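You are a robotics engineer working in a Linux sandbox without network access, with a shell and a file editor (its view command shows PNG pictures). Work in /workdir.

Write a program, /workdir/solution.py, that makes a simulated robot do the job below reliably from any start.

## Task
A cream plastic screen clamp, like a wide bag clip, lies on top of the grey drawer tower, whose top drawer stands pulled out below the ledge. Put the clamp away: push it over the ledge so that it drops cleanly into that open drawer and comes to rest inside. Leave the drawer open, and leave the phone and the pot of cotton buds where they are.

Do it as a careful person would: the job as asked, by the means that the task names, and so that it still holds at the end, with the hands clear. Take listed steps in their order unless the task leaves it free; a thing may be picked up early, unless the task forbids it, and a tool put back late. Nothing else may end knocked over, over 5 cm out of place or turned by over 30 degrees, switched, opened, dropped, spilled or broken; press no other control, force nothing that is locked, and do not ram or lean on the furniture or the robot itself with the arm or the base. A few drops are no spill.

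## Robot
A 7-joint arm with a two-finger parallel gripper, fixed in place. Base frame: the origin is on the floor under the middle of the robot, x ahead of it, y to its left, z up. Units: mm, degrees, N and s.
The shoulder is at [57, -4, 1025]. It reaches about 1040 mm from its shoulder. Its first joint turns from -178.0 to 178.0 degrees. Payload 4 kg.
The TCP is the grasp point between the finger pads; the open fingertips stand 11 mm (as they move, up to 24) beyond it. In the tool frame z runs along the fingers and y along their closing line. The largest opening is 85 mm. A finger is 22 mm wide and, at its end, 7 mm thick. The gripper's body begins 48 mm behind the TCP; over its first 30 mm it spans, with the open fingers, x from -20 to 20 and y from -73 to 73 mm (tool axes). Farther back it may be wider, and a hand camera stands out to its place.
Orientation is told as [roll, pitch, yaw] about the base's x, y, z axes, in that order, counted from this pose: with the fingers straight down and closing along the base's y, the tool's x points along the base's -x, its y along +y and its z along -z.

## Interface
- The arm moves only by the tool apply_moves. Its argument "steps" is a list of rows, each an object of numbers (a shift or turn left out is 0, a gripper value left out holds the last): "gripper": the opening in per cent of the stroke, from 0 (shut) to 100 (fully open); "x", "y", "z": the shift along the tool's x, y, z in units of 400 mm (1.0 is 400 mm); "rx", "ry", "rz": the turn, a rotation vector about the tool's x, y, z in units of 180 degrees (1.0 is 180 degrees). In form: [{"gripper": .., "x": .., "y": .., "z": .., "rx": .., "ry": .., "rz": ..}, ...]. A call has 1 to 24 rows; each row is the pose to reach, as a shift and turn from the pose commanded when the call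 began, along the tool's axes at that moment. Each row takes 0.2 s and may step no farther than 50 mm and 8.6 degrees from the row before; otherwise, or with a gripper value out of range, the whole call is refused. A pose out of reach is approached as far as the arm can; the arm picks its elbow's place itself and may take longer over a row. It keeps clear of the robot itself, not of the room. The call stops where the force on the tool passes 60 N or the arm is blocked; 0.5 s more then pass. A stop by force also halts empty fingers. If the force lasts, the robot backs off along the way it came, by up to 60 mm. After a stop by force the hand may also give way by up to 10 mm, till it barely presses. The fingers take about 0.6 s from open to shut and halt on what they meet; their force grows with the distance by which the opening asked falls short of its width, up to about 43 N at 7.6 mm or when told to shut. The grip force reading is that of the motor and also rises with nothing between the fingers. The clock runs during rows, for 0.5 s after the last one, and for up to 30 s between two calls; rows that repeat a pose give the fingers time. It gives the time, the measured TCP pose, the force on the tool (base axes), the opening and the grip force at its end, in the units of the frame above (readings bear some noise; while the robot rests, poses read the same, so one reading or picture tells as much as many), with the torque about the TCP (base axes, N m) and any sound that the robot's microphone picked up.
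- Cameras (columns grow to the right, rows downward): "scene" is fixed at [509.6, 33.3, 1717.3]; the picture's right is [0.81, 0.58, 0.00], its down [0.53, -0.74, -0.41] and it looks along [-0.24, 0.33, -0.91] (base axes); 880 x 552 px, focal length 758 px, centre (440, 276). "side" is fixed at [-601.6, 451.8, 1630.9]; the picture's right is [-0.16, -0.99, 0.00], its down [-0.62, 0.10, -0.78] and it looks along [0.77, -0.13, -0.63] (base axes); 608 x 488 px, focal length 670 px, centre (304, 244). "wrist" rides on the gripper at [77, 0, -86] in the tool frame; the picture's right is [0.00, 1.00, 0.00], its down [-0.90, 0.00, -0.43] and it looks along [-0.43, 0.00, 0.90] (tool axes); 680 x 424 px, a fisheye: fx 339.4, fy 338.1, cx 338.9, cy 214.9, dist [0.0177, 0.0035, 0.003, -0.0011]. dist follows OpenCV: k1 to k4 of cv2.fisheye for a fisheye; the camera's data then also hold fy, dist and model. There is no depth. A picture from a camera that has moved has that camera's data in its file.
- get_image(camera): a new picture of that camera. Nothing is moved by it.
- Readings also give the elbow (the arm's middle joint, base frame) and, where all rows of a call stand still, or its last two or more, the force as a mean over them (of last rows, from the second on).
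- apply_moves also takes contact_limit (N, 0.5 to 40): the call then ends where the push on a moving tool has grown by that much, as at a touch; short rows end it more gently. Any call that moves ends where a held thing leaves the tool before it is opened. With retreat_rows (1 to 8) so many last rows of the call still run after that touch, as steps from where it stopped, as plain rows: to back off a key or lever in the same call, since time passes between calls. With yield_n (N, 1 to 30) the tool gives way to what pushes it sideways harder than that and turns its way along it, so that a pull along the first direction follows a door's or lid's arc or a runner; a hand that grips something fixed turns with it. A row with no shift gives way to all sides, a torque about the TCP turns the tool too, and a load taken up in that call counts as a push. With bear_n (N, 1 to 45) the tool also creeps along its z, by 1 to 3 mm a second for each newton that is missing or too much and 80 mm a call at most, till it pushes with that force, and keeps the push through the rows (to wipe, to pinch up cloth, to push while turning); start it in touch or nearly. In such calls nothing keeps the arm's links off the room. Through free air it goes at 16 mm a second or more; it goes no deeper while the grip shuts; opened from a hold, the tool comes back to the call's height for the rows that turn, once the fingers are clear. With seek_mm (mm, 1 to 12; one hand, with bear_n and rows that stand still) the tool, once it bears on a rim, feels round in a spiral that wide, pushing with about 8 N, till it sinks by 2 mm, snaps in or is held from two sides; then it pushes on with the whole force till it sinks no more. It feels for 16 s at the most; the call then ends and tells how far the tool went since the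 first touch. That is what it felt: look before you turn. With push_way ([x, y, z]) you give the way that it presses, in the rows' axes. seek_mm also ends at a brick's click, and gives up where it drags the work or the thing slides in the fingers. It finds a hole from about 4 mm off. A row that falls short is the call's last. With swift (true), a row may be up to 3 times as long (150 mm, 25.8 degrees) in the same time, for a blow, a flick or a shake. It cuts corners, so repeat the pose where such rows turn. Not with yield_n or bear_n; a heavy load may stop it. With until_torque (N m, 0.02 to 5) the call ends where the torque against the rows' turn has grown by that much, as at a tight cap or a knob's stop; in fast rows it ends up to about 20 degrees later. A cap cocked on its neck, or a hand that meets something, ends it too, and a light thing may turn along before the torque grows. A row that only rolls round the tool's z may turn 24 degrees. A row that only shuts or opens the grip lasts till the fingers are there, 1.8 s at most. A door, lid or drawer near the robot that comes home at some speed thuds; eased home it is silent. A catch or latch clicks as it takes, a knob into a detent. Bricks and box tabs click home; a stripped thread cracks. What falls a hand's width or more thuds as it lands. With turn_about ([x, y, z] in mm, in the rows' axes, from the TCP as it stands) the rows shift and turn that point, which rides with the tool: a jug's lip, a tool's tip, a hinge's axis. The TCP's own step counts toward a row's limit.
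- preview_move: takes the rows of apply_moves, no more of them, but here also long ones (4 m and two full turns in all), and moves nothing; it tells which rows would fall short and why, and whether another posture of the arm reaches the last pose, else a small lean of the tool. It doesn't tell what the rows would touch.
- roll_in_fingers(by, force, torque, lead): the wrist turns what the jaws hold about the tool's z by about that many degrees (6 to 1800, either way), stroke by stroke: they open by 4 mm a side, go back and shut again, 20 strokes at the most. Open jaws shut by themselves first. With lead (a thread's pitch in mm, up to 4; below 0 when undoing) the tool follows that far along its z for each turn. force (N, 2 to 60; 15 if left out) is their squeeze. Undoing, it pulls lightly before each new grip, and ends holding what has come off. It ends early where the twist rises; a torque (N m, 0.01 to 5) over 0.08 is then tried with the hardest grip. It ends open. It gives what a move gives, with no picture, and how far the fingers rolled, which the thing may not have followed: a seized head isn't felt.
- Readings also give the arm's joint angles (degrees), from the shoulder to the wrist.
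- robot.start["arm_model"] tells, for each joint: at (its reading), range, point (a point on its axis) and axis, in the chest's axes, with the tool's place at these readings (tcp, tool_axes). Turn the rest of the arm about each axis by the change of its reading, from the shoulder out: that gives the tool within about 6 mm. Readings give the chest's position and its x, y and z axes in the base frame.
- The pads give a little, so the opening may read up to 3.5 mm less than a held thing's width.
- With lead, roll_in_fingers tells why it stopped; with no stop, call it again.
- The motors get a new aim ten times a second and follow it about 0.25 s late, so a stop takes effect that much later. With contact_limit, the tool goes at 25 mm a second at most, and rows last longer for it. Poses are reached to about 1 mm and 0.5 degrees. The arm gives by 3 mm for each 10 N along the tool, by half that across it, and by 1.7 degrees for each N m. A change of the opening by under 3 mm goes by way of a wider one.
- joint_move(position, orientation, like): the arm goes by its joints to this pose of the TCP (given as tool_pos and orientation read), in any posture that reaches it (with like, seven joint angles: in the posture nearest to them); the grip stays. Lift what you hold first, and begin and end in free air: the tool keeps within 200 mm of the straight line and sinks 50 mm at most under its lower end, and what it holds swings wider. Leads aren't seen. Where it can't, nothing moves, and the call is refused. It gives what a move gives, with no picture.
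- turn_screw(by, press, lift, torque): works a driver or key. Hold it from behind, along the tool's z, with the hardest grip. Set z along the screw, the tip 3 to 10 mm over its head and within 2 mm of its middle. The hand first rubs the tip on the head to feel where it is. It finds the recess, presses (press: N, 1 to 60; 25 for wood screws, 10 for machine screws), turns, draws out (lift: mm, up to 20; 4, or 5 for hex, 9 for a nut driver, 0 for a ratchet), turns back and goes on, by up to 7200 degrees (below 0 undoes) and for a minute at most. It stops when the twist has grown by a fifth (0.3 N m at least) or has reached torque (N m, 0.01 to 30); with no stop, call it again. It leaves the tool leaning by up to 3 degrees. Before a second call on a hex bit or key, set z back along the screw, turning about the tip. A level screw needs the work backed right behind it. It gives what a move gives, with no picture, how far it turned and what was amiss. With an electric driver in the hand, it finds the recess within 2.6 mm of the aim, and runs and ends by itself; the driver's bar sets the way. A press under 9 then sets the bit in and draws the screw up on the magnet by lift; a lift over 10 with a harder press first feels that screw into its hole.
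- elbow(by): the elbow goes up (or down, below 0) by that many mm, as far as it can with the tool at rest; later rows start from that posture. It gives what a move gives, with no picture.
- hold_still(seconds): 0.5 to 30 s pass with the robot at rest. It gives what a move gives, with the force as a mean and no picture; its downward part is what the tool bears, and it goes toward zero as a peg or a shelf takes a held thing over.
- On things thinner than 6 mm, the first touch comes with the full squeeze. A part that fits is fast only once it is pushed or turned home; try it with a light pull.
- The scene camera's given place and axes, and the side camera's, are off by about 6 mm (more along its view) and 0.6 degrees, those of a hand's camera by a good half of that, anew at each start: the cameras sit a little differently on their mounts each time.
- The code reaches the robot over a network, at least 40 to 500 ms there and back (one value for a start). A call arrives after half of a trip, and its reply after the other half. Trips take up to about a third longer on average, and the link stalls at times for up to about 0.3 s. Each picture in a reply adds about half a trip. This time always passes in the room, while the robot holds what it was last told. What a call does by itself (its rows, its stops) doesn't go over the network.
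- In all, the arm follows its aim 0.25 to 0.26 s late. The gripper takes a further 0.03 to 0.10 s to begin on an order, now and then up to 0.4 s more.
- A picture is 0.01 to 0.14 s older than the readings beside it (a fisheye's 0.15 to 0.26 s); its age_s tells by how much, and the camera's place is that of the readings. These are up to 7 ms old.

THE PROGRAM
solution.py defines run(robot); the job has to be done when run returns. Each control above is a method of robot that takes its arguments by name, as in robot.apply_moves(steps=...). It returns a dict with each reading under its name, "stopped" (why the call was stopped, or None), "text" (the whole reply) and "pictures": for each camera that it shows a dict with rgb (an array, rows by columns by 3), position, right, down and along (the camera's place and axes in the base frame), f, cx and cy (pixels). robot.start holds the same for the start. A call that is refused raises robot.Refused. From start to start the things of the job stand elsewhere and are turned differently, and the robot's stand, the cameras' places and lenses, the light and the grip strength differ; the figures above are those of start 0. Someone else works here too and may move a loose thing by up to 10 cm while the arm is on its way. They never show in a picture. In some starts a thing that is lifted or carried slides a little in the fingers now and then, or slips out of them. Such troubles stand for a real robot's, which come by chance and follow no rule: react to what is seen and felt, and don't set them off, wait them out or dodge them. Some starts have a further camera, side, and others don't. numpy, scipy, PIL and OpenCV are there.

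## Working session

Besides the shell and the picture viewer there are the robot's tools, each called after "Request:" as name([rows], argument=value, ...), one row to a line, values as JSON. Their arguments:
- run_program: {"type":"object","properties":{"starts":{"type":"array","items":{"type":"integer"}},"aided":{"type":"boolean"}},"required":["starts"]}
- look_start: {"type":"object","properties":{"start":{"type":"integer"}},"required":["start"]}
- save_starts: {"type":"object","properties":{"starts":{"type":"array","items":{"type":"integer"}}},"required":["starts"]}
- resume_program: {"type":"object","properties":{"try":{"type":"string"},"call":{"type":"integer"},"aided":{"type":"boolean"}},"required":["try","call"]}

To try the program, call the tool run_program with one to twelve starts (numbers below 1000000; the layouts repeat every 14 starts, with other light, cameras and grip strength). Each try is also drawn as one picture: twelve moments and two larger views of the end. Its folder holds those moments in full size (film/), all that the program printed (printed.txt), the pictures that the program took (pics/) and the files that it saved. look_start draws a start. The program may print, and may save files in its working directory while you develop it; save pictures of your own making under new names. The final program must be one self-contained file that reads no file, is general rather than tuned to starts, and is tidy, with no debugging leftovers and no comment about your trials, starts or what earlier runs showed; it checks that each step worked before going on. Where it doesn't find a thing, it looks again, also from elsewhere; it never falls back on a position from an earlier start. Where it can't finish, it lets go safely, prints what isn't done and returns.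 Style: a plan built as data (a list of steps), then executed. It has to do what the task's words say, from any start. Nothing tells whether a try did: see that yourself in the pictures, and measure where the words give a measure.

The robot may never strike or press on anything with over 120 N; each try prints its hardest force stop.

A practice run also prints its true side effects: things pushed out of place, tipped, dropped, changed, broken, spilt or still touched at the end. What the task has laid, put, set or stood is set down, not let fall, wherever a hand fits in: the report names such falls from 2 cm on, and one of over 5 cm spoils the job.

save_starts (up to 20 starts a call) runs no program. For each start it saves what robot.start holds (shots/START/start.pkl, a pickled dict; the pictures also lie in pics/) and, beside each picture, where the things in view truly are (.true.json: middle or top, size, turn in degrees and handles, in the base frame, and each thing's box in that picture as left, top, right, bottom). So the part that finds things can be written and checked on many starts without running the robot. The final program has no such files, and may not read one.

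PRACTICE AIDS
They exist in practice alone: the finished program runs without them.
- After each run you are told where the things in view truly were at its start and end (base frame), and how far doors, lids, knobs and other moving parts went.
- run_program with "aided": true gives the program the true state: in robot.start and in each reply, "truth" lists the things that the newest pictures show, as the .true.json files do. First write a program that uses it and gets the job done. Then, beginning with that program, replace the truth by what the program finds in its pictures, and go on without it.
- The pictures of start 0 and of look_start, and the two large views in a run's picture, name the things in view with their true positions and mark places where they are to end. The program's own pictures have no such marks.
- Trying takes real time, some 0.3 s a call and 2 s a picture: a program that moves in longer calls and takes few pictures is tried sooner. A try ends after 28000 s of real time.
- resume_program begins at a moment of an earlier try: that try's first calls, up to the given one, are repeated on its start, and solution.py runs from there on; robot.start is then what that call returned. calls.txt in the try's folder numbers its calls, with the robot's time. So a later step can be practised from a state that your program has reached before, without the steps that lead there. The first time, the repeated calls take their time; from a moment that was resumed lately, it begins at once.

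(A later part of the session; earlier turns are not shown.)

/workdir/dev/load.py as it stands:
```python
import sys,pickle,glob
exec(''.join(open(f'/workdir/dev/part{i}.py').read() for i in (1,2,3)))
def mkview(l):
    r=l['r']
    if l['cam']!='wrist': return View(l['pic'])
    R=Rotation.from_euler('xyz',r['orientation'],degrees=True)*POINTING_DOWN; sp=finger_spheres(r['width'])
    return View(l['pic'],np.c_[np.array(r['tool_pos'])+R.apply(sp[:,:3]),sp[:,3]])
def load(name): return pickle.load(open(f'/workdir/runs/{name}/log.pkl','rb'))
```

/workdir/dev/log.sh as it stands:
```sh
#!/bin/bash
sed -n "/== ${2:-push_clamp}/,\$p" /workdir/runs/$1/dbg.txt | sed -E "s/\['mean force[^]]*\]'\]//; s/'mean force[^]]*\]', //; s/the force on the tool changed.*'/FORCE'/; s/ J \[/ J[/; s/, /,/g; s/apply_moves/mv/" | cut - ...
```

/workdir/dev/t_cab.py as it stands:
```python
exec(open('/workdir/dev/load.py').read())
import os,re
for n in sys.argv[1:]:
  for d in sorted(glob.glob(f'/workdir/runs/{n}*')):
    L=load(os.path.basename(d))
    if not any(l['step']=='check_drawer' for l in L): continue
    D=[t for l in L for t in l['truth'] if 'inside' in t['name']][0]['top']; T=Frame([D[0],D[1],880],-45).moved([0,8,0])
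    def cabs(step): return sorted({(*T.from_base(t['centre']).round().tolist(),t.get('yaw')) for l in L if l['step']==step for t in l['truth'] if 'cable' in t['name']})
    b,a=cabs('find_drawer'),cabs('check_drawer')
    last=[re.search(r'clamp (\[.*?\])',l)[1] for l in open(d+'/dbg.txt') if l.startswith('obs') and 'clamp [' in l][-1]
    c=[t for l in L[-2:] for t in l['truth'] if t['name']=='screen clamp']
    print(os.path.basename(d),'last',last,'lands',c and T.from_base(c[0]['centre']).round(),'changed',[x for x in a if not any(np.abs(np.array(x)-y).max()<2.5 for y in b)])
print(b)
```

Request:
run_program(starts=[28,30,31,32,33,35,37,38,40,41], aided=true)

```text
start 28: the program ran to its end; ended at 97 s after 49 calls; force stops 0; side effects: none; picture: runs/009_start28/film.png
truly, at the start (base frame, mm): screen clamp middle [468.0, 476.0, 887.0], turned 35.0 degrees; top drawer tower drawer inside top [314.0, 343.0, 665.0], turned -45.0 degrees; bottle cap middle [-71.0, 438.0, 923.0], turned -45.0 degrees; phone middle [341.0, 592.0, 884.0], turned -31.0 degrees; clamp jaw middle [471.0, 471.0, 894.0], turned to -19.0 degrees (shut 0.0, open 20.0); water bottle middle [-71.0, 438.0, 844.0], turned -45.0 degrees; bath lid middle [37.0, 624.0, 877.0], turned to -0.0 degrees (shut 0.0, open 100.0); top drawer tower drawer middle [311.0, 339.0, 729.0], slid to 200.0 (shut 0.0, open 304.0)
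truly, at the end (base frame, mm): screen clamp middle [253.0, 326.0, 676.0], turned -126.0 degrees; top drawer tower drawer inside top [314.0, 343.0, 665.0], turned -45.0 degrees; bottle cap middle [-71.0, 438.0, 923.0], turned -45.0 degrees; top drawer tower drawer middle [311.0, 339.0, 729.0], slid to 200.0 (shut 0.0, open 304.0); phone middle [341.0, 592.0, 884.0], turned -31.0 degrees; cotton bud pot middle [566.0, 453.0, 927.0], turned -45.0 degrees; coiled cable middle [138.0, 325.0, 700.0], turned -52.0 degrees; coiled cable middle [245.0, 224.0, 686.0], turned -46.0 degrees
truly, parts that move: clamp jaw turns from 0 (shut) to 20 (open) degrees: -19 at the start, -19 to -19 on the way, -19 at the end; bath lid turns from 0 (shut) to 100 (open) degrees: -0 at the start, -0 to -0 on the way, -0 at the end; top drawer tower drawer slides from 0 (shut) to 304 (open) mm: 200 at the start, 200 to 200 on the way, 200 at the end; power key slides from 0 (shut) to 1 (open) mm: -0 at the start, -0 to -0 on the way, -0 at the end; second drawer tower drawer slides from 0 (shut) to 304 (open) mm: 0 at the start, 0 to 0 on the way, 0 at the end; bottom right spares cabinet drawer slides from 0 (shut) to 125 (open) mm: 0 at the start, 0 to 0 on the way, 0 at the end
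The clamp lies in the open drawer.

start 30: the program ran to its end; ended at 90 s after 49 calls; force stops 0; side effects: none; picture: runs/009_start30/film.png
truly, at the start (base frame, mm): screen clamp middle [537.0, 373.0, 887.0], turned 21.0 degrees; top drawer tower drawer inside top [385.0, 343.0, 665.0], turned -45.0 degrees; clamp jaw middle [540.0, 367.0, 894.0], turned to -19.0 degrees (shut 0.0, open 20.0); phone middle [455.0, 549.0, 884.0], turned -31.0 degrees; cotton bud pot middle [636.0, 453.0, 927.0], turned -45.0 degrees; top drawer tower drawer middle [382.0, 339.0, 729.0], slid to 200.0 (shut 0.0, open 304.0); coiled cable middle [315.0, 224.0, 686.0], turned -47.0 degrees; bottle cap middle [0.0, 438.0, 923.0], turned -45.0 degrees; coiled cable middle [214.0, 327.0, 700.0], turned -44.0 degrees; coiled cable middle [315.0, 224.0, 672.0], turned -47.0 degrees; coiled cable middle [214.0, 327.0, 686.0], turned -44.0 degrees
truly, at the end (base frame, mm): screen clamp middle [463.0, 281.0, 676.0], turned -57.0 degrees; top drawer tower drawer inside top [385.0, 343.0, 665.0], turned -45.0 degrees; bottle cap middle [0.0, 438.0, 923.0], turned -45.0 degrees; phone middle [455.0, 549.0, 884.0], turned -31.0 degrees; top drawer tower drawer middle [382.0, 339.0, 729.0], slid to 200.0 (shut 0.0, open 304.0); cotton bud pot middle [636.0, 453.0, 927.0], turned -45.0 degrees; coiled cable middle [214.0, 327.0, 700.0], turned -44.0 degrees; coiled cable middle [315.0, 224.0, 686.0], turned -47.0 degrees
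truly, parts that move: clamp jaw turns from 0 (shut) to 20 (open) degrees: -19 at the start, -19 to -19 on the way, -19 at the end; top drawer tower drawer slides from 0 (shut) to 304 (open) mm: 200 at the start, 200 to 200 on the way, 200 at the end; bath lid turns from 0 (shut) to 100 (open) degrees: -0 at the start, -0 to -0 on the way, -0 at the end; start key slides from 0 (shut) to 2 (open) mm: -0 at the start, -0 to -0 on the way, -0 at the end; second drawer tower drawer slides from 0 (shut) to 304 (open) mm: 0 at the start, 0 to 0 on the way, 0 at the end; power key slides from 0 (shut) to 1 (open) mm: -0 at the start, -0 to -0 on the way, -0 at the end
The clamp lies in the open drawer.

start 31: the program ran to its end; ended at 129 s after 63 calls; force stops 0; side effects: none; picture: runs/009_start31/film.png
truly, at the start (base frame, mm): screen clamp middle [517.0, 388.0, 887.0], turned 46.0 degrees; top drawer tower drawer inside top [350.0, 378.0, 665.0], turned -45.0 degrees; bottle cap middle [-36.0, 474.0, 923.0], turned -45.0 degrees; phone middle [408.0, 521.0, 884.0], turned -31.0 degrees; water bottle middle [-36.0, 474.0, 844.0], turned -45.0 degrees; clamp jaw middle [521.0, 384.0, 894.0], turned to -19.0 degrees (shut 0.0, open 20.0); top drawer tower drawer middle [346.0, 375.0, 729.0], slid to 200.0 (shut 0.0, open 304.0); coiled cable middle [178.0, 363.0, 700.0], turned -44.0 degrees; coiled cable middle [178.0, 363.0, 686.0], turned -44.0 degrees; bath lid middle [72.0, 659.0, 877.0], turned to -0.0 degrees (shut 0.0, open 100.0); coiled cable middle [280.0, 259.0, 686.0], turned -46.0 degrees; coiled cable middle [178.0, 363.0, 672.0], turned -44.0 degrees; start key middle [57.0, 593.0, 787.0], slid to -0.0 (shut 0.0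, open 2.0); coiled cable middle [280.0, 259.0, 672.0], turned -46.0 degrees
truly, at the end (base frame, mm): screen clamp middle [281.0, 351.0, 676.0], turned 164.0 degrees; top drawer tower drawer inside top [350.0, 378.0, 665.0], turned -45.0 degrees; phone middle [408.0, 521.0, 884.0], turned -31.0 degrees; bottle cap middle [-36.0, 474.0, 923.0], turned -45.0 degrees; top drawer tower drawer middle [346.0, 375.0, 729.0], slid to 200.0 (shut 0.0, open 304.0); coiled cable middle [178.0, 363.0, 700.0], turned -45.0 degrees; coiled cable middle [280.0, 259.0, 686.0], turned -46.0 degrees; cotton bud pot middle [601.0, 488.0, 927.0], turned -45.0 degrees; water bottle middle [-36.0, 474.0, 844.0], turned -45.0 degrees; coiled cable middle [178.0, 363.0, 686.0], turned -45.0 degrees
truly, parts that move: clamp jaw turns from 0 (shut) to 20 (open) degrees: -19 at the start, -19 to -19 on the way, -19 at the end; top drawer tower drawer slides from 0 (shut) to 304 (open) mm: 200 at the start, 200 to 200 on the way, 200 at the end; bath lid turns from 0 (shut) to 100 (open) degrees: -0 at the start, -0 to -0 on the way, -0 at the end; start key slides from 0 (shut) to 2 (open) mm: -0 at the start, -0 to -0 on the way, -0 at the end; second drawer tower drawer slides from 0 (shut) to 304 (open) mm: 0 at the start, 0 to 0 on the way, 0 at the end; power key slides from 0 (shut) to 1 (open) mm: -0 at the start, -0 to -0 on the way, -0 at the end
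The clamp lies in the open drawer.

start 32: the program ran to its end; ended at 106 s after 53 calls; force stops 0; side effects: none; picture: runs/009_start32/film.png
truly, at the start (base frame, mm): screen clamp middle [533.0, 348.0, 887.0], turned -8.0 degrees; top drawer tower drawer inside top [420.0, 378.0, 665.0], turned -45.0 degrees
truly, at the end (base frame, mm): screen clamp middle [422.0, 374.0, 676.0], turned -26.0 degrees; top drawer tower drawer inside top [420.0, 378.0, 665.0], turned -45.0 degrees; bottle cap middle [35.0, 474.0, 923.0], turned -45.0 degrees; phone middle [537.0, 538.0, 884.0], turned -31.0 degrees; top drawer tower drawer middle [417.0, 375.0, 729.0], slid to 200.0 (shut 0.0, open 304.0); cotton bud pot middle [672.0, 488.0, 927.0], turned -45.0 degrees; coiled cable middle [249.0, 363.0, 700.0], turned -44.0 degrees; coiled cable middle [351.0, 259.0, 686.0], turned -46.0 degrees; water bottle middle [35.0, 474.0, 844.0], turned -45.0 degrees
truly, parts that move: clamp jaw turns from 0 (shut) to 20 (open) degrees: -19 at the start, -19 to -19 on the way, -19 at the end; top drawer tower drawer slides from 0 (shut) to 304 (open) mm: 200 at the start, 200 to 200 on the way, 200 at the end; bath lid turns from 0 (shut) to 100 (open) degrees: -0 at the start, -0 to -0 on the way, -0 at the end; start key slides from 0 (shut) to 2 (open) mm: -0 at the start, -0 to -0 on the way, -0 at the end; second drawer tower drawer slides from 0 (shut) to 304 (open) mm: 0 at the start, 0 to 0 on the way, 0 at the end; power key slides from 0 (shut) to 1 (open) mm: -0 at the start, -0 to -0 on the way, -0 at the end
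The clamp lies in the open drawer.

start 33: the program ran to its end; ended at 93 s after 45 calls; force stops 0; side effects: none; picture: runs/009_start33/film.png
truly, at the start (base frame, mm): screen clamp middle [621.0, 344.0, 887.0], turned -134.0 degrees; top drawer tower drawer inside top [420.0, 378.0, 665.0], turned -45.0 degrees; bottle cap middle [35.0, 474.0, 923.0], turned -45.0 degrees; water bottle middle [35.0, 474.0, 844.0], turned -45.0 degrees; bath lid middle [143.0, 659.0, 877.0], turned to -0.0 degrees (shut 0.0, open 100.0); start key middle [127.0, 593.0, 787.0], slid to -0.0 (shut 0.0, open 2.0); phone middle [449.0, 492.0, 884.0], turned -31.0 degrees; coiled cable middle [249.0, 363.0, 700.0], turned -44.0 degrees; ultrasonic bath middle [145.0, 661.0, 816.0], turned -45.0 degrees; screen cloth middle [-38.0, 560.0, 763.0], its own corners [[-132.0, 550.0, 763.0], [-31.0, 471.0, 765.0], [52.0, 568.0, 763.0], [-49.0, 647.0, 763.0]], 100% lying open; coiled cable middle [249.0, 363.0, 686.0], turned -44.0 degrees
truly, at the end (base frame, mm): screen clamp middle [332.0, 409.0, 689.0], turned 33.0 degrees; top drawer tower drawer inside top [420.0, 378.0, 665.0], turned -45.0 degrees; phone middle [449.0, 492.0, 884.0], turned -31.0 degrees; bottle cap middle [35.0, 474.0, 923.0], turned -45.0 degrees; top drawer tower drawer middle [417.0, 375.0, 729.0], slid to 199.9 (shut 0.0, open 304.0); cotton bud pot middle [672.0, 488.0, 927.0], turned -45.0 degrees; coiled cable middle [351.0, 259.0, 686.0], turned -46.0 degrees; coiled cable middle [249.0, 363.0, 700.0], turned -44.0 degrees
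truly, parts that move: bath lid turns from 0 (shut) to 100 (open) degrees: -0 at the start, -0 to -0 on the way, -0 at the end; start key slides from 0 (shut) to 2 (open) mm: -0 at the start, -0 to -0 on the way, -0 at the end; clamp jaw turns from 0 (shut) to 20 (open) degrees: -19 at the start, -19 to -19 on the way, -19 at the end; top drawer tower drawer slides from 0 (shut) to 304 (open) mm: 200 at the start, 199.9 to 200 on the way, 199.9 at the end; second drawer tower drawer slides from 0 (shut) to 304 (open) mm: 0 at the start, 0 to 0 on the way, 0 at the end; power key slides from 0 (shut) to 1 (open) mm: -0 at the start, -0 to -0 on the way, -0 at the end
The clamp lies in the open drawer.

start 35: the program ran to its end; ended at 137 s after 77 calls; force stops 0; side effects: none; picture: runs/009_start35/film.png
truly, at the start (base frame, mm): screen clamp middle [511.0, 333.0, 887.0], turned 177.0 degrees; top drawer tower drawer inside top [314.0, 343.0, 665.0], turned -45.0 degrees; clamp jaw middle [511.0, 339.0, 894.0], turned to -19.0 degrees (shut 0.0, open 20.0)
truly, at the end (base frame, mm): screen clamp middle [284.0, 290.0, 676.0], turned 102.0 degrees; top drawer tower drawer inside top [314.0, 343.0, 665.0], turned -45.0 degrees; phone middle [343.0, 456.0, 884.0], turned -31.0 degrees; bottle cap middle [-71.0, 438.0, 923.0], turned -45.0 degrees; top drawer tower drawer middle [311.0, 339.0, 729.0], slid to 200.0 (shut 0.0, open 304.0); cotton bud pot middle [566.0, 453.0, 927.0], turned -45.0 degrees; coiled cable middle [143.0, 327.0, 700.0], turned -44.0 degrees; coiled cable middle [242.0, 221.0, 686.0], turned -49.0 degrees
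truly, parts that move: clamp jaw turns from 0 (shut) to 20 (open) degrees: -19 at the start, -19 to -19 on the way, -19 at the end; top drawer tower drawer slides from 0 (shut) to 304 (open) mm: 200 at the start, 200 to 200 on the way, 200 at the end; second drawer tower drawer slides from 0 (shut) to 304 (open) mm: 0 at the start, 0 to 0 on the way, 0 at the end; power key slides from 0 (shut) to 1 (open) mm: -0 at the start, -0 to -0 on the way, -0 at the end
The clamp lies in the open drawer.

start 37: the program ran to its end; ended at 83 s after 50 calls; force stops 0; side effects: none; picture: runs/009_start37/film.png
truly, at the start (base frame, mm): screen clamp middle [568.0, 352.0, 887.0], turned -3.0 degrees; top drawer tower drawer inside top [385.0, 343.0, 665.0], turned -45.0 degrees; clamp jaw middle [568.0, 346.0, 894.0], turned to -19.0 degrees (shut 0.0, open 20.0); bottle cap middle [0.0, 438.0, 923.0], turned -45.0 degrees; top drawer tower drawer middle [382.0, 339.0, 729.0], slid to 200.0 (shut 0.0, open 304.0); phone middle [451.0, 553.0, 884.0], turned -31.0 degrees; coiled cable middle [315.0, 224.0, 686.0], turned -46.0 degrees
truly, at the end (base frame, mm): screen clamp middle [429.0, 322.0, 676.0], turned -29.0 degrees; top drawer tower drawer inside top [385.0, 343.0, 665.0], turned -45.0 degrees; bottle cap middle [0.0, 438.0, 923.0], turned -45.0 degrees; phone middle [451.0, 553.0, 884.0], turned -31.0 degrees; top drawer tower drawer middle [382.0, 339.0, 729.0], slid to 200.0 (shut 0.0, open 304.0); cotton bud pot middle [636.0, 453.0, 927.0], turned -45.0 degrees; coiled cable middle [214.0, 327.0, 700.0], turned -44.0 degrees; coiled cable middle [315.0, 224.0, 686.0], turned -46.0 degrees
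truly, parts that move: clamp jaw turns from 0 (shut) to 20 (open) degrees: -19 at the start, -19 to -19 on the way, -19 at the end; top drawer tower drawer slides from 0 (shut) to 304 (open) mm: 200 at the start, 200 to 200 on the way, 200 at the end; power key slides from 0 (shut) to 1 (open) mm: -0 at the start, -0 to -0 on the way, -0 at the end; second drawer tower drawer slides from 0 (shut) to 304 (open) mm: 0 at the start, 0 to 0 on the way, 0 at the end
The clamp lies in the open drawer.

start 38: the program ran to its end; ended at 81 s after 39 calls; force stops 0; side effects: none; picture: runs/009_start38/film.png
truly, at the start (base frame, mm): screen clamp middle [517.0, 355.0, 887.0], turned 8.0 degrees; top drawer tower drawer inside top [385.0, 343.0, 665.0], turned -45.0 degrees; bottle cap middle [0.0, 438.0, 923.0], turned -45.0 degrees; water bottle middle [0.0, 438.0, 844.0], turned -45.0 degrees; bath lid middle [108.0, 624.0, 877.0], turned to -0.0 degrees (shut 0.0, open 100.0); start key middle [92.0, 557.0, 787.0], slid to -0.0 (shut 0.0, open 2.0)
truly, at the end (base frame, mm): screen clamp middle [314.0, 217.0, 700.0], turned 89.0 degrees; top drawer tower drawer inside top [385.0, 343.0, 665.0], turned -45.0 degrees; bottle cap middle [0.0, 438.0, 923.0], turned -45.0 degrees; top drawer tower drawer middle [382.0, 339.0, 729.0], slid to 200.0 (shut 0.0, open 304.0); clamp jaw middle [320.0, 216.0, 708.0], turned to -19.0 degrees (shut 0.0, open 20.0); phone middle [500.0, 542.0, 884.0], turned -31.0 degrees; cotton bud pot middle [636.0, 453.0, 927.0], turned -45.0 degrees; coiled cable middle [214.0, 327.0, 700.0], turned -44.0 degrees; coiled cable middle [316.0, 224.0, 686.0], turned -46.0 degrees
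truly, parts that move: bath lid turns from 0 (shut) to 100 (open) degrees: -0 at the start, -0 to -0 on the way, -0 at the end; start key slides from 0 (shut) to 2 (open) mm: -0 at the start, -0 to -0 on the way, -0 at the end; clamp jaw turns from 0 (shut) to 20 (open) degrees: -19 at the start, -19 to -19 on the way, -19 at the end; top drawer tower drawer slides from 0 (shut) to 304 (open) mm: 200 at the start, 200 to 200 on the way, 200 at the end; second drawer tower drawer slides from 0 (shut) to 304 (open) mm: 0 at the start, 0 to 0 on the way, 0 at the end; power key slides from 0 (shut) to 1 (open) mm: -0 at the start, -0 to -0 on the way, -0 at the end
The clamp lies in the open drawer.

start 40: the program ran to its end; ended at 73 s after 35 calls; force stops 0; side effects: none; picture: runs/009_start40/film.png
truly, at the start (base frame, mm): screen clamp middle [468.0, 351.0, 887.0], turned -40.0 degrees; top drawer tower drawer inside top [350.0, 378.0, 665.0], turned -45.0 degrees; clamp jaw middle [464.0, 346.0, 894.0], turned to -19.0 degrees (shut 0.0, open 20.0); cotton bud pot middle [601.0, 488.0, 927.0], turned -45.0 degrees; top drawer tower drawer middle [346.0, 375.0, 729.0], slid to 200.0 (shut 0.0, open 304.0); coiled cable middle [280.0, 259.0, 686.0], turned -46.0 degrees
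truly, at the end (base frame, mm): screen clamp middle [395.0, 361.0, 676.0], turned -57.0 degrees; top drawer tower drawer inside top [350.0, 378.0, 665.0], turned -45.0 degrees; bottle cap middle [-36.0, 474.0, 923.0], turned -45.0 degrees; top drawer tower drawer middle [346.0, 375.0, 729.0], slid to 200.0 (shut 0.0, open 304.0); phone middle [384.0, 620.0, 884.0], turned -31.0 degrees; coiled cable middle [178.0, 363.0, 700.0], turned -44.0 degrees; coiled cable middle [280.0, 259.0, 686.0], turned -46.0 degrees; cotton bud pot middle [601.0, 488.0, 927.0], turned -45.0 degrees; water bottle middle [-36.0, 474.0, 844.0], turned -45.0 degrees
truly, parts that move: clamp jaw turns from 0 (shut) to 20 (open) degrees: -19 at the start, -19 to -19 on the way, -19 at the end; top drawer tower drawer slides from 0 (shut) to 304 (open) mm: 200 at the start, 200 to 200 on the way, 200 at the end; power key slides from 0 (shut) to 1 (open) mm: -0 at the start, -0 to -0 on the way, -0 at the end; second drawer tower drawer slides from 0 (shut) to 304 (open) mm: 0 at the start, 0 to 0 on the way, 0 at the end; bath lid turns from 0 (shut) to 100 (open) degrees: -0 at the start, -0 to -0 on the way, -0 at the end
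The clamp lies in the open drawer.

start 41: the program ran to its end; ended at 69 s after 41 calls; force stops 0; side effects: none; picture: runs/009_start41/film.png
truly, at the start (base frame, mm): screen clamp middle [525.0, 280.0, 887.0], turned -33.0 degrees; top drawer tower drawer inside top [350.0, 307.0, 665.0], turned -45.0 degrees; clamp jaw middle [521.0, 275.0, 894.0], turned to -19.0 degrees (shut 0.0, open 20.0); phone middle [397.0, 440.0, 884.0], turned -31.0 degrees; cotton bud pot middle [601.0, 417.0, 927.0], turned -45.0 degrees; top drawer tower drawer middle [346.0, 304.0, 729.0], slid to 200.0 (shut 0.0, open 304.0)
truly, at the end (base frame, mm): screen clamp middle [341.0, 127.0, 672.0], turned 8.0 degrees; top drawer tower drawer inside top [350.0, 307.0, 665.0], turned -45.0 degrees; phone middle [397.0, 440.0, 884.0], turned -31.0 degrees; bottle cap middle [-36.0, 403.0, 923.0], turned -45.0 degrees; top drawer tower drawer middle [346.0, 304.0, 729.0], slid to 199.9 (shut 0.0, open 304.0); coiled cable middle [178.0, 292.0, 700.0], turned -44.0 degrees; coiled cable middle [280.0, 188.0, 686.0], turned -46.0 degrees; cotton bud pot middle [601.0, 417.0, 927.0], turned -45.0 degrees; water bottle middle [-36.0, 403.0, 844.0], turned -45.0 degrees; coiled cable middle [178.0, 292.0, 686.0], turned -44.0 degrees; coiled cable middle [280.0, 189.0, 672.0], turned -46.0 degrees
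truly, parts that move: clamp jaw turns from 0 (shut) to 20 (open) degrees: -19 at the start, -19 to -19 on the way, -19 at the end; top drawer tower drawer slides from 0 (shut) to 304 (open) mm: 200 at the start, 199.9 to 200 on the way, 199.9 at the end; second drawer tower drawer slides from 0 (shut) to 304 (open) mm: 0 at the start, 0 to 0 on the way, 0 at the end; power key slides from 0 (shut) to 1 (open) mm: -0 at the start, -0 to -0 on the way, -0 at the end
The clamp lies in the open drawer.
```

```bash
cd /workdir && python3 dev/sum.py 009 | cut -c1-200 | grep -v 'min found'; python3 dev/t_cab.py 009; dev/log.sh 009_start35 | grep -v ' h1[12]\| h[45][0-9]\.' | cut -c1-110
```

```text
## 009_start28 | drawer ((0.5967744), (200.0)) felt 6.7 880.1 check [-28.2, -62.1, -206.8] top ['0.45', '0.41']
  maxerr [33.2, 77.2, 4.0] pushes 8 fresh ['22.0', '0.0'] last ['[-43.0, 16.0, 58.0]']
    apply_moves 84.0 [321.1, 352.8, 907.2] h3.2 ['heard: thud']
## 009_start30 | drawer ((0.59066683), (200.0)) felt -2.2 879.8 check [98.7, 5.1, -209.4] top ['0.56', '0.44']
  maxerr [3.0, 6.3, 2.4] pushes 8 fresh ['15.0', '0.0'] last ['[74.0, 22.0, 40.0]']
    apply_moves 78.5 [462.5, 298.7, 906.9] h2.9 ['stopped in row 13: the force on the tool changed by as much as was asked; the commanded pose now lies on the r']
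    apply_moves 81.2 [464.6, 297.7, 1023.9] h119.9 ['heard: thud']
## 009_start31 | drawer ((0.5840779), (200.0)) felt 8.0 880.0 check [-26.1, -81.0, -204.9] top ['0.55', '0.47']
  maxerr [3.1, 3.0, 1.0] pushes 13 fresh ['8.0', '8.0', '8.0'] last ['[8.0, 14.0, 142.0]']
    apply_moves 54.7 [539.0, 392.8, 907.3] h2.1 ['stopped in row 3: the force on the tool changed by as much as was asked; the commanded pose now lies on the ro']
    apply_moves 116.1 [344.3, 395.1, 909.2] h3.6 ['heard: thud']
## 009_start32 | drawer ((0.56018275), (200.0)) felt -1.2 879.9 check [4.8, -7.9, -207.0] top ['0.44', '0.42']
  maxerr [6.4, 6.2, 2.9] pushes 7 fresh ['8.0', '0.0', '0.0'] last ['[49.0, -2.0, 16.0]']
    apply_moves 73.5 [548.7, 331.1, 905.7] h1.7 ['stopped in row 9: the force on the tool changed by as much as was asked; the commanded pose now lies on the ro']
    apply_moves 94.7 [471.6, 341.9, 904.3] h0.3 ['heard: thud']
## 009_start33 | drawer ((0.36301246), (200.0)) felt 0.4 879.8 check [-83.1, -49.2, -194.6] top ['0.44', '0.4']
  maxerr [8.3, 6.5, 2.5] pushes 9 fresh ['15.0'] last ['[53.0, 13.0, 240.0]']
    apply_moves 81.3 [467.5, 333.0, 909.8] h3.3 ['heard: thud']
## 009_start35 | drawer ((0.55974585), (200.0)) felt 0.1 879.8 check [13.5, -69.3, -213.6] top ['0.53', '0.44']
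  maxerr [2.8, 4.2, 2.1] pushes 13 fresh ['0.0', '8.0', '0.0', '0.0', '0.0'] last ['[48.0, 7.0, 212.0]']
    apply_moves 127.0 [364.0, 306.8, 906.6] h2.6 ['heard: thud']
## 009_start37 | drawer ((0.61597437), (200.0)) felt -0.7 880.0 check [45.4, 11.4, -219.2] top ['0.53', '0.44']
  maxerr [3.6, 3.1, 1.9] pushes 9 fresh ['8.0', '0.0'] last ['[67.0, 13.0, 28.0]']
    apply_moves 73.7 [445.4, 294.4, 907.0] h3.0 ['heard: thud']
## 009_start38 | drawer ((0.44128168), (200.0)) felt 2.7 880.0 check [52.1, -153.1, -109.1] top ['0.59', '0.46']
  maxerr [3.7, 5.6, 1.4] pushes 6 fresh ['8.0'] last ['[34.0, 17.0, 40.0]']
    apply_moves 68.8 [424.3, 313.5, 908.5] h2.9 ['heard: thud']
## 009_start40 | drawer ((0.40624416), (200.0)) felt 5.2 879.8 check [47.5, 14.0, -207.8] top ['0.46', '0.42']
  maxerr [3.3, 5.9, 1.3] pushes 4 fresh ['0.0'] last ['[78.0, 17.0, 6.0]']
    apply_moves 60.7 [415.1, 346.6, 905.5] h1.5 ['heard: thud', 'stopped in row 12: the force on the tool changed by as much as was asked; the commanded pose now lies on the r']
## 009_start41 | drawer ((0.5684728), (200.0)) felt 11.8 880.1 check [127.1, -148.0, -211.4] top ['0.53', '0.45']
  maxerr [2.7, 4.2, 1.2] pushes 7 fresh ['0.0'] last ['[82.0, 6.0, 16.0]']
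    apply_moves 58.8 [420.6, 266.8, 906.2] h2.2 ['heard: thud', 'stopped in row 9: the force on the tool changed by as much as was asked; the commanded pose now lies on the ro']
009_start28 last [-43.0, 16.0, 58.0] lands [ -31.  -63. -204.] changed [(-112.0, -145.0, -180.0, -52.0)]
009_start30 last [74.0, 22.0, 40.0] lands [  99.    3. -204.] changed []
009_start31 last [8.0, 14.0, 142.0] lands [ -30.  -76. -204.] changed []
009_start32 last [49.0, -2.0, 16.0] lands [   4.   -9. -204.] changed []
009_start33 last [53.0, 13.0, 240.0] lands [ -84.  -48. -191.] changed []
009_start35 last [48.0, 7.0, 212.0] lands [  16.  -67. -204.] changed [(35.0, -145.0, -194.0, -49.0)]
009_start37 last [67.0, 13.0, 28.0] lands [  46.    8. -204.] changed []
009_start38 last [34.0, 17.0, 40.0] lands [  39. -147. -180.] changed []
009_start40 last [78.0, 17.0, 6.0] lands [  44.   12. -204.] changed []
009_start41 last [82.0, 6.0, 16.0] lands [ 121. -142. -208.] changed []
[(-111.0, -140.0, -194.0, -44.0), (-111.0, -140.0, -180.0, -44.0), (35.0, -142.0, -208.0, -46.0), (35.0, -142.0, -194.0, -46.0)]
== push_clamp
push ([196.8,176.7],[173.0,148.4],'side',162.6,'lean',0.0,'fresh')
obs 7 clamp [142.0,126.0,222.0] err [-2.8,-1.2,-0.1] tilt 0 pot [100.0,245.0,0.0] phone [-59.0,91.0,14.0]  0.9
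obs 8 clamp [142.0,126.0,222.0] err [-2.8,-1.2,-0.1] tilt 0 pot [100.0,245.0,0.0] phone [-59.0,91.0,14.0]  0.3
    mv 42.5 [581.6,336.0,906.9] h2.8 F [-0.7,0.0,-0.7] J[32,49,-1,56,1,74,129] 
obs 9 clamp [142.0,126.0,222.0] err [-2.8,-1.2,-0.1] tilt 0 pot [100.0,245.0,0.0] phone [-59.0,91.0,14.0]  0.1
push ([196.3,175.3],[173.1,147.3],'side',162.6,'lean',0.0,'')
    mv 46.4 [545.7,332.7,906.2] h2.1 F [0.1,-0.1,0.0] J[33,44,-1,66,1,69,127] 
obs 10 clamp [124.0,111.0,222.0] err [-1.0,-0.6,-1.1] tilt 0 pot [100.0,245.0,0.0] phone [-59.0,91.0,14.0]  0.
push ([173.3,147.5],[155.5,130.0],'side',162.6,'lean',0.0,'')
    mv 49.7 [520.8,332.3,906.2] h2.1 F [0.2,0.9,0.3] J[34,41,-2,71,2,66,125] 
obs 11 clamp [107.0,100.0,226.0] err [-2.2,-1.4,-1.1] tilt 0 pot [100.0,245.0,0.0] phone [-59.0,91.0,14.0]  0.
push ([152.5,158.9],[134.0,126.8],'side',196.4,'lean',8.0,'fresh')
obs 12 clamp [107.0,99.0,228.0] err [-2.2,-2.4,0.9] tilt 0 pot [100.0,243.0,0.0] phone [-59.0,91.0,14.0]  0.84
obs 13 clamp [107.0,99.0,226.0] err [-2.2,-2.4,-1.1] tilt 0 pot [100.0,243.0,0.0] phone [-59.0,91.0,14.0]  0.1
    mv 61.0 [538.1,354.0,908.6] h3.1 F [0.2,0.3,-0.4] J[31,40,-9,75,7,57,154] 
obs 14 clamp [107.0,99.0,226.0] err [-2.2,-2.4,-1.1] tilt 0 pot [100.0,243.0,0.0] phone [-59.0,91.0,14.0]  0.2
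push ([153.1,158.7],[136.7,124.5],'side',196.4,'lean',8.0,'')
    mv 64.9 [502.0,341.7,907.3] h1.8 F [-0.3,0.9,-0.4] J[32,35,-8,84,7,52,152] 
obs 15 clamp [92.0,76.0,224.0] err [-1.7,-4.2,-2.1] tilt 0 pot [100.0,243.0,0.0] phone [-59.0,91.0,14.0]  0.30
push ([136.3,124.5],[125.4,98.1],'side',196.4,'lean',8.0,'')
    mv 68.5 [475.9,330.2,908.2] h2.7 F [0.2,0.5,0.3] J[32,32,-9,89,7,50,151] 
obs 16 clamp [76.0,56.0,220.0] err [-1.8,-4.0,-1.1] tilt 0 pot [100.0,243.0,0.0] phone [-59.0,91.0,14.0]  0.82
push ([126.1,97.9],[113.6,72.5],'side',196.4,'lean',8.0,'')
    mv 72.0 [449.1,321.6,907.7] h2.2 F [0.2,0.0,-0.1] J[33,29,-9,95,8,47,149] 
obs 17 clamp [59.0,38.0,216.0] err [-2.2,-3.8,-1.1] tilt 0 pot [100.0,243.0,0.0] phone [-59.0,91.0,14.0]  0.89
push ([63.0,94.1],[63.0,56.1],'side',205.0,'lean',0.0,'fresh')
obs 18 clamp [59.0,39.0,216.0] err [-1.5,-2.1,-1.1] tilt 0 pot [100.0,243.0,0.0] phone [-60.0,90.0,14.0]  0.30
obs 19 clamp [59.0,39.0,216.0] err [-1.5,-2.1,-1.1] tilt 0 pot [100.0,243.0,0.0] phone [-59.0,90.0,14.0]  0.90
    mv 82.5 [428.7,372.7,905.8] h1.8 F [-0.4,0.5,0.0] J[38,37,-11,81,7,62,153] 
obs 20 clamp [60.0,39.0,216.0] err [-0.5,-2.1,-1.1] tilt 0 pot [100.0,243.0,0.0] phone [-60.0,91.0,14.0]  0.87
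push ([62.3,92.9],[65.9,55.8],'side',205.0,'lean',0.0,'')
    mv 86.4 [406.3,344.6,906.8] h2.8 F [-0.9,0.4,-0.3] J[36,32,-12,89,7,58,153] 
obs 21 clamp None err None tilt 0 pot [100.0,243.0,0.0] phone [-60.0,90.0,14.0]  0.88/1.00 0.67/0.30
    mv 92.3 [427.0,410.9,1128.5] h221.8 F [0.2,0.0,0.2] J[31,33,-5,50,-22,96,96] 
obs 22 clamp [67.0,25.0,214.0] err [-0.9,0.6,0.9] tilt 0 pot [100.0,243.0,0.0] phone [-59.0,91.0,14.0]  0.30/1
push ([122.3,75.3],[98.5,47.0],'side',183.4,'lean',0.0,'fresh')
obs 23 clamp [66.0,23.0,212.0] err [-1.9,-1.4,-1.1] tilt 0 pot [100.0,243.0,0.0] phone [-59.0,91.0,14.0]  0.74
obs 24 clamp [66.0,23.0,212.0] err [-1.9,-1.4,-1.1] tilt 0 pot [100.0,243.0,0.0] phone [-59.0,91.0,14.0]  0.91
    mv 102.5 [459.7,316.7,906.3] h2.2 F [0.5,-0.7,0.4] J[34,34,-6,85,4,60,141] 
obs 25 clamp [67.0,22.0,214.0] err [-0.9,-2.4,0.9] tilt 0 pot [100.0,243.0,0.0] phone [-59.0,91.0,14.0]  0.49/
push ([123.9,75.3],[101.1,42.5],'side',183.4,'lean',0.0,'')
    mv 106.4 [420.2,309.6,906.5] h2.4 F [0.4,0.1,0.0] J[35,30,-7,92,5,57,138] 
obs 26 clamp None err None tilt 0 pot [100.0,243.0,0.0] phone [-59.0,91.0,14.0]  0.88/0.39 0.44/0.43
    mv 111.6 [425.1,409.9,1127.3] h220.6 F [-0.1,-0.3,-0.2] J[32,33,-3,50,-24,96,98] 
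obs 27 clamp [48.0,9.0,212.0] err [-1.6,0.1,-0.1] tilt 0 pot [100.0,243.0,0.0] phone [-59.0,91.0,14.0]  0.30/1
push ([108.0,52.6],[64.7,0.8],'side',184.7,'lean',0.0,'fresh')
obs 28 clamp [47.0,7.0,212.0] err [-2.6,-1.9,-0.1] tilt 0 pot [100.0,243.0,0.0] phone [-60.0,90.0,14.0]  0.21/
obs 29 clamp [47.0,6.0,212.0] err [-2.6,-2.9,-0.1] tilt 0 pot [100.0,243.0,0.0] phone [-60.0,90.0,14.0]  0.90/
    mv 121.6 [433.3,312.1,906.1] h2.1 F [0.4,-0.2,0.2] J[35,32,-7,90,4,58,140] 
obs 30 clamp [48.0,7.0,212.0] err [-1.6,-1.9,-0.1] tilt 0 pot [100.0,243.0,0.0] phone [-60.0,90.0,14.0]  0.89/
push ([108.5,53.3],[63.0,0.2],'side',184.7,'lean',0.0,'')
    mv 127.0 [364.0,306.8,906.6] h2.6 F [0.1,-1.0,0.1] J[40,25,-6,101,3,53,135] ['heard: thud']
    mv 131.7 [425.8,410.3,1128.5] h221.8 F [1.5,0.1,0.1] J[32,33,-2,50,-24,96,98] 
obs 31 clamp None err None tilt 143 pot [100.0,243.0,0.0] phone [-59.0,91.0,14.0]  0.29/1.00 0.85/1.00 0.05/0.
== check_drawer
    mv 135.2 [297.4,187.9,1130.9] h224.5 F [-0.4,0.3,-0.9] J[15,4,0,92,-22,96,119] 
    mv 137.2 [220.1,265.7,1130.5] h224.1 F [0.4,0.3,0.1] J[24,0,-9,97,-24,88,102] 
check [13.5,-69.3,-213.6]
```

View /workdir/runs/009_start38/film.png

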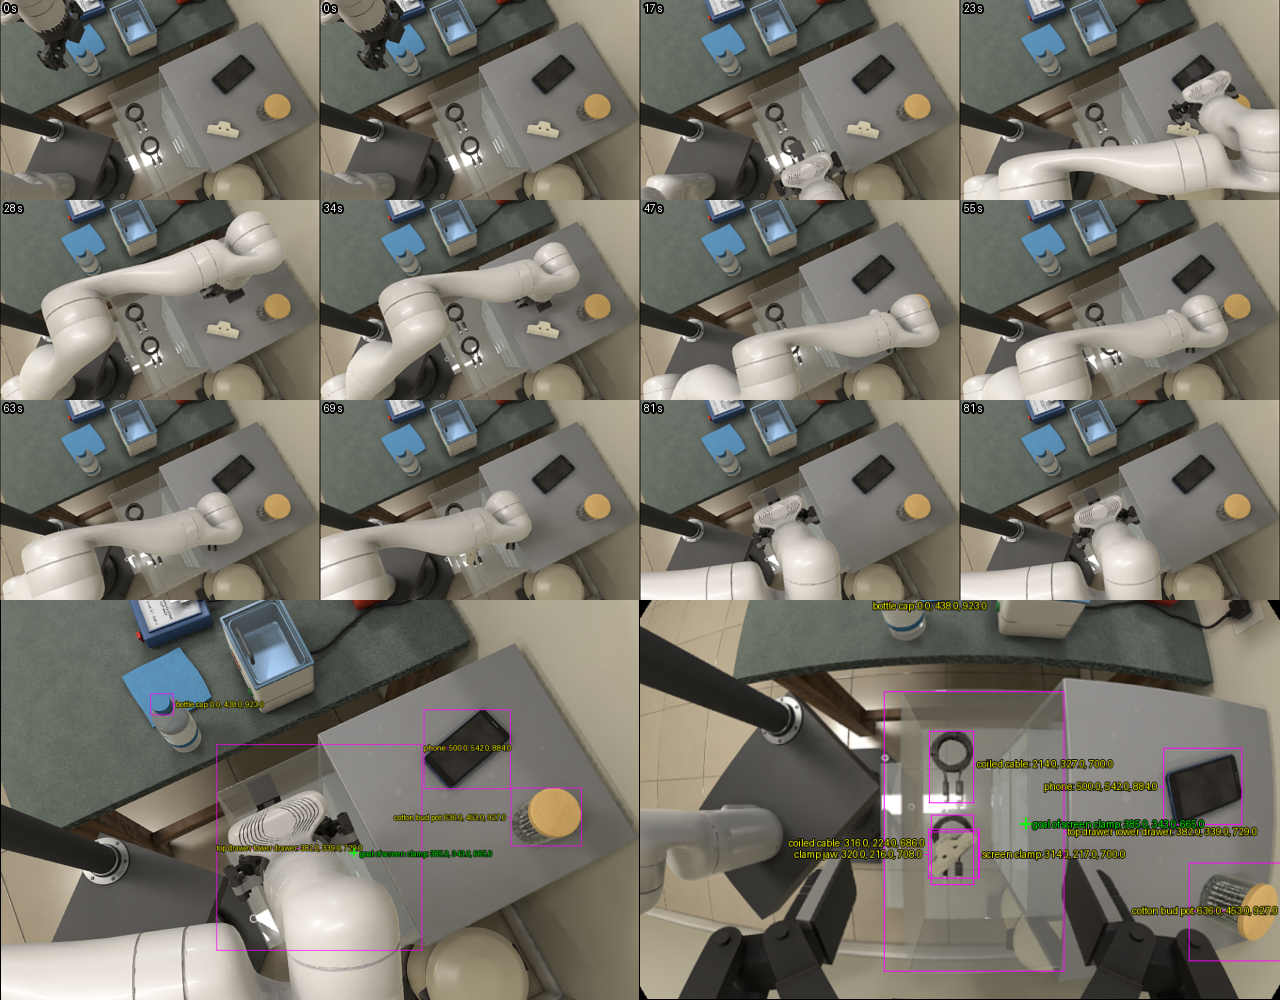

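```bash
cd /workdir && for s in 30 32 41; do dev/log.sh 009_start$s | grep -B3 -A1 'FORCE' | cut -c1-130; echo; done; dev/log.sh 009_start28 feel_top | grep -B2 -A3 'err \[-\?[3-9][0-9]' | cut -c1-170; python3 - <<'EOF'
import pickle,numpy as np,cv2
ims=[]
for n,idx in (('009_start35',(21,26)),('009_start30',(-4,)),('009_start32',(-8,-4)),('009_start41',(-4,))):
    L=pickle.load(open(f'runs/{n}/log.pkl','rb'))
    for i in idx: ims.append(cv2.putText(cv2.resize(L[i]['pic']['rgb'],(510,318),interpolation=cv2.INTER_AREA),f'{n[4:]} {i%len(L)}',(20,20),0,.6,(255,255,0),2))
cv2.imwrite('/tmp/a.png',np.vstack([np.hstack(ims[:3]),np.hstack(ims[3:])])[...,::-1])
EOF
```

```text
    mv 74.0 [489.4,330.7,906.8] h2.8 F [-1.1,0.2,0.2] J[37,38,0,78,0,63,130] 
obs 17 clamp [74.0,22.0,40.0] err [-0.8,0.0,2.4] tilt 0 pot [100.0,247.0,0.0] phone [-96.0,187.0,14.0]  0.92/0.30 0.94/0.40
push ([84.8,56.0],[90.9,1.3],'side',168.3,'lean',0.0,'')
    mv 78.5 [462.5,298.7,906.9] h2.9 F [-0.2,-0.9,0.6] J[36,33,0,87,0,59,131] ['stopped in row 13: FORCE']
obs 18 clamp None err None tilt 4 pot [100.0,247.0,0.0] phone [-96.0,187.0,14.0]  0.86/0.25 0.10/0.62

    mv 69.6 [577.8,325.0,905.6] h1.6 F [0.0,0.5,-0.3] J[33,47,3,59,-2,72,131] 
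obs 14 clamp [90.0,24.0,24.0] err [-5.3,-1.2,-1.1] tilt 0 pot [101.0,241.0,0.0] phone [-28.0,184.0,14.0]  0.85/0.39 0.70/0.63
push ([155.0,64.1],[121.3,43.3],'side',162.1,'lean',0.0,'')
    mv 73.5 [548.7,331.1,905.7] h1.7 F [-0.2,0.2,0.2] J[35,44,3,66,-2,69,129] ['stopped in row 9: FORCE']
obs 15 clamp [74.0,11.0,22.0] err [-5.2,-4.1,2.9] tilt 0 pot [101.0,241.0,0.0] phone [-28.0,184.0,14.0]  0.85/0.39 0.78/0.51

    mv 55.7 [447.7,265.3,907.6] h3.5 F [0.7,-0.1,0.6] J[30,29,-5,94,3,56,150] 
obs 14 clamp [82.0,6.0,16.0] err [2.7,3.3,0.2] tilt 0 pot [102.0,252.0,0.0] phone [-59.0,119.0,14.0]  0.86/0.59 0.90/0.36
push ([100.1,30.6],[66.5,0.7],'side',187.7,'lean',0.0,'')
    mv 58.8 [420.6,266.8,906.2] h2.2 F [-0.9,-0.2,-0.5] J[31,27,-6,98,3,54,147] ['heard: thud','stopped in row 9: FORCE']
    mv 60.6 [421.0,266.8,1024.2] h120.1 F [0.8,0.2,0.5] J[30,20,-8,85,3,73,148] 

    mv 35.2 [413.7,393.1,1023.5] h119.5 F [-0.4,-0.1,-0.4] J[51,31,6,68,-3,80,89] 
    mv 38.0 [526.6,520.5,1024.9] h118.3 F [-1.3,0.3,0.7] J[57,47,5,42,13,76,121] 
obs 7 clamp [24.0,194.0,80.0] err [33.2,77.2,4.0] tilt 0 pot [108.0,251.0,0.0] phone [-155.0,187.0,14.0]  0.84/1.00 0.22/0.78 0.06/1.00
    mv 40.6 [526.4,520.6,954.0] h47.4 F [0.9,0.1,0.0] J[57,48,4,53,15,65,118] 
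obs 8 clamp None err None tilt 0 pot [108.0,251.0,0.0] phone [-155.0,187.0,14.0]  0.12/1.00 0.08/1.00
obs 9 clamp None err None tilt 0 pot [108.0,251.0,0.0] phone [-155.0,187.0,14.0]  0.12/1.00 0.10/0.86
```

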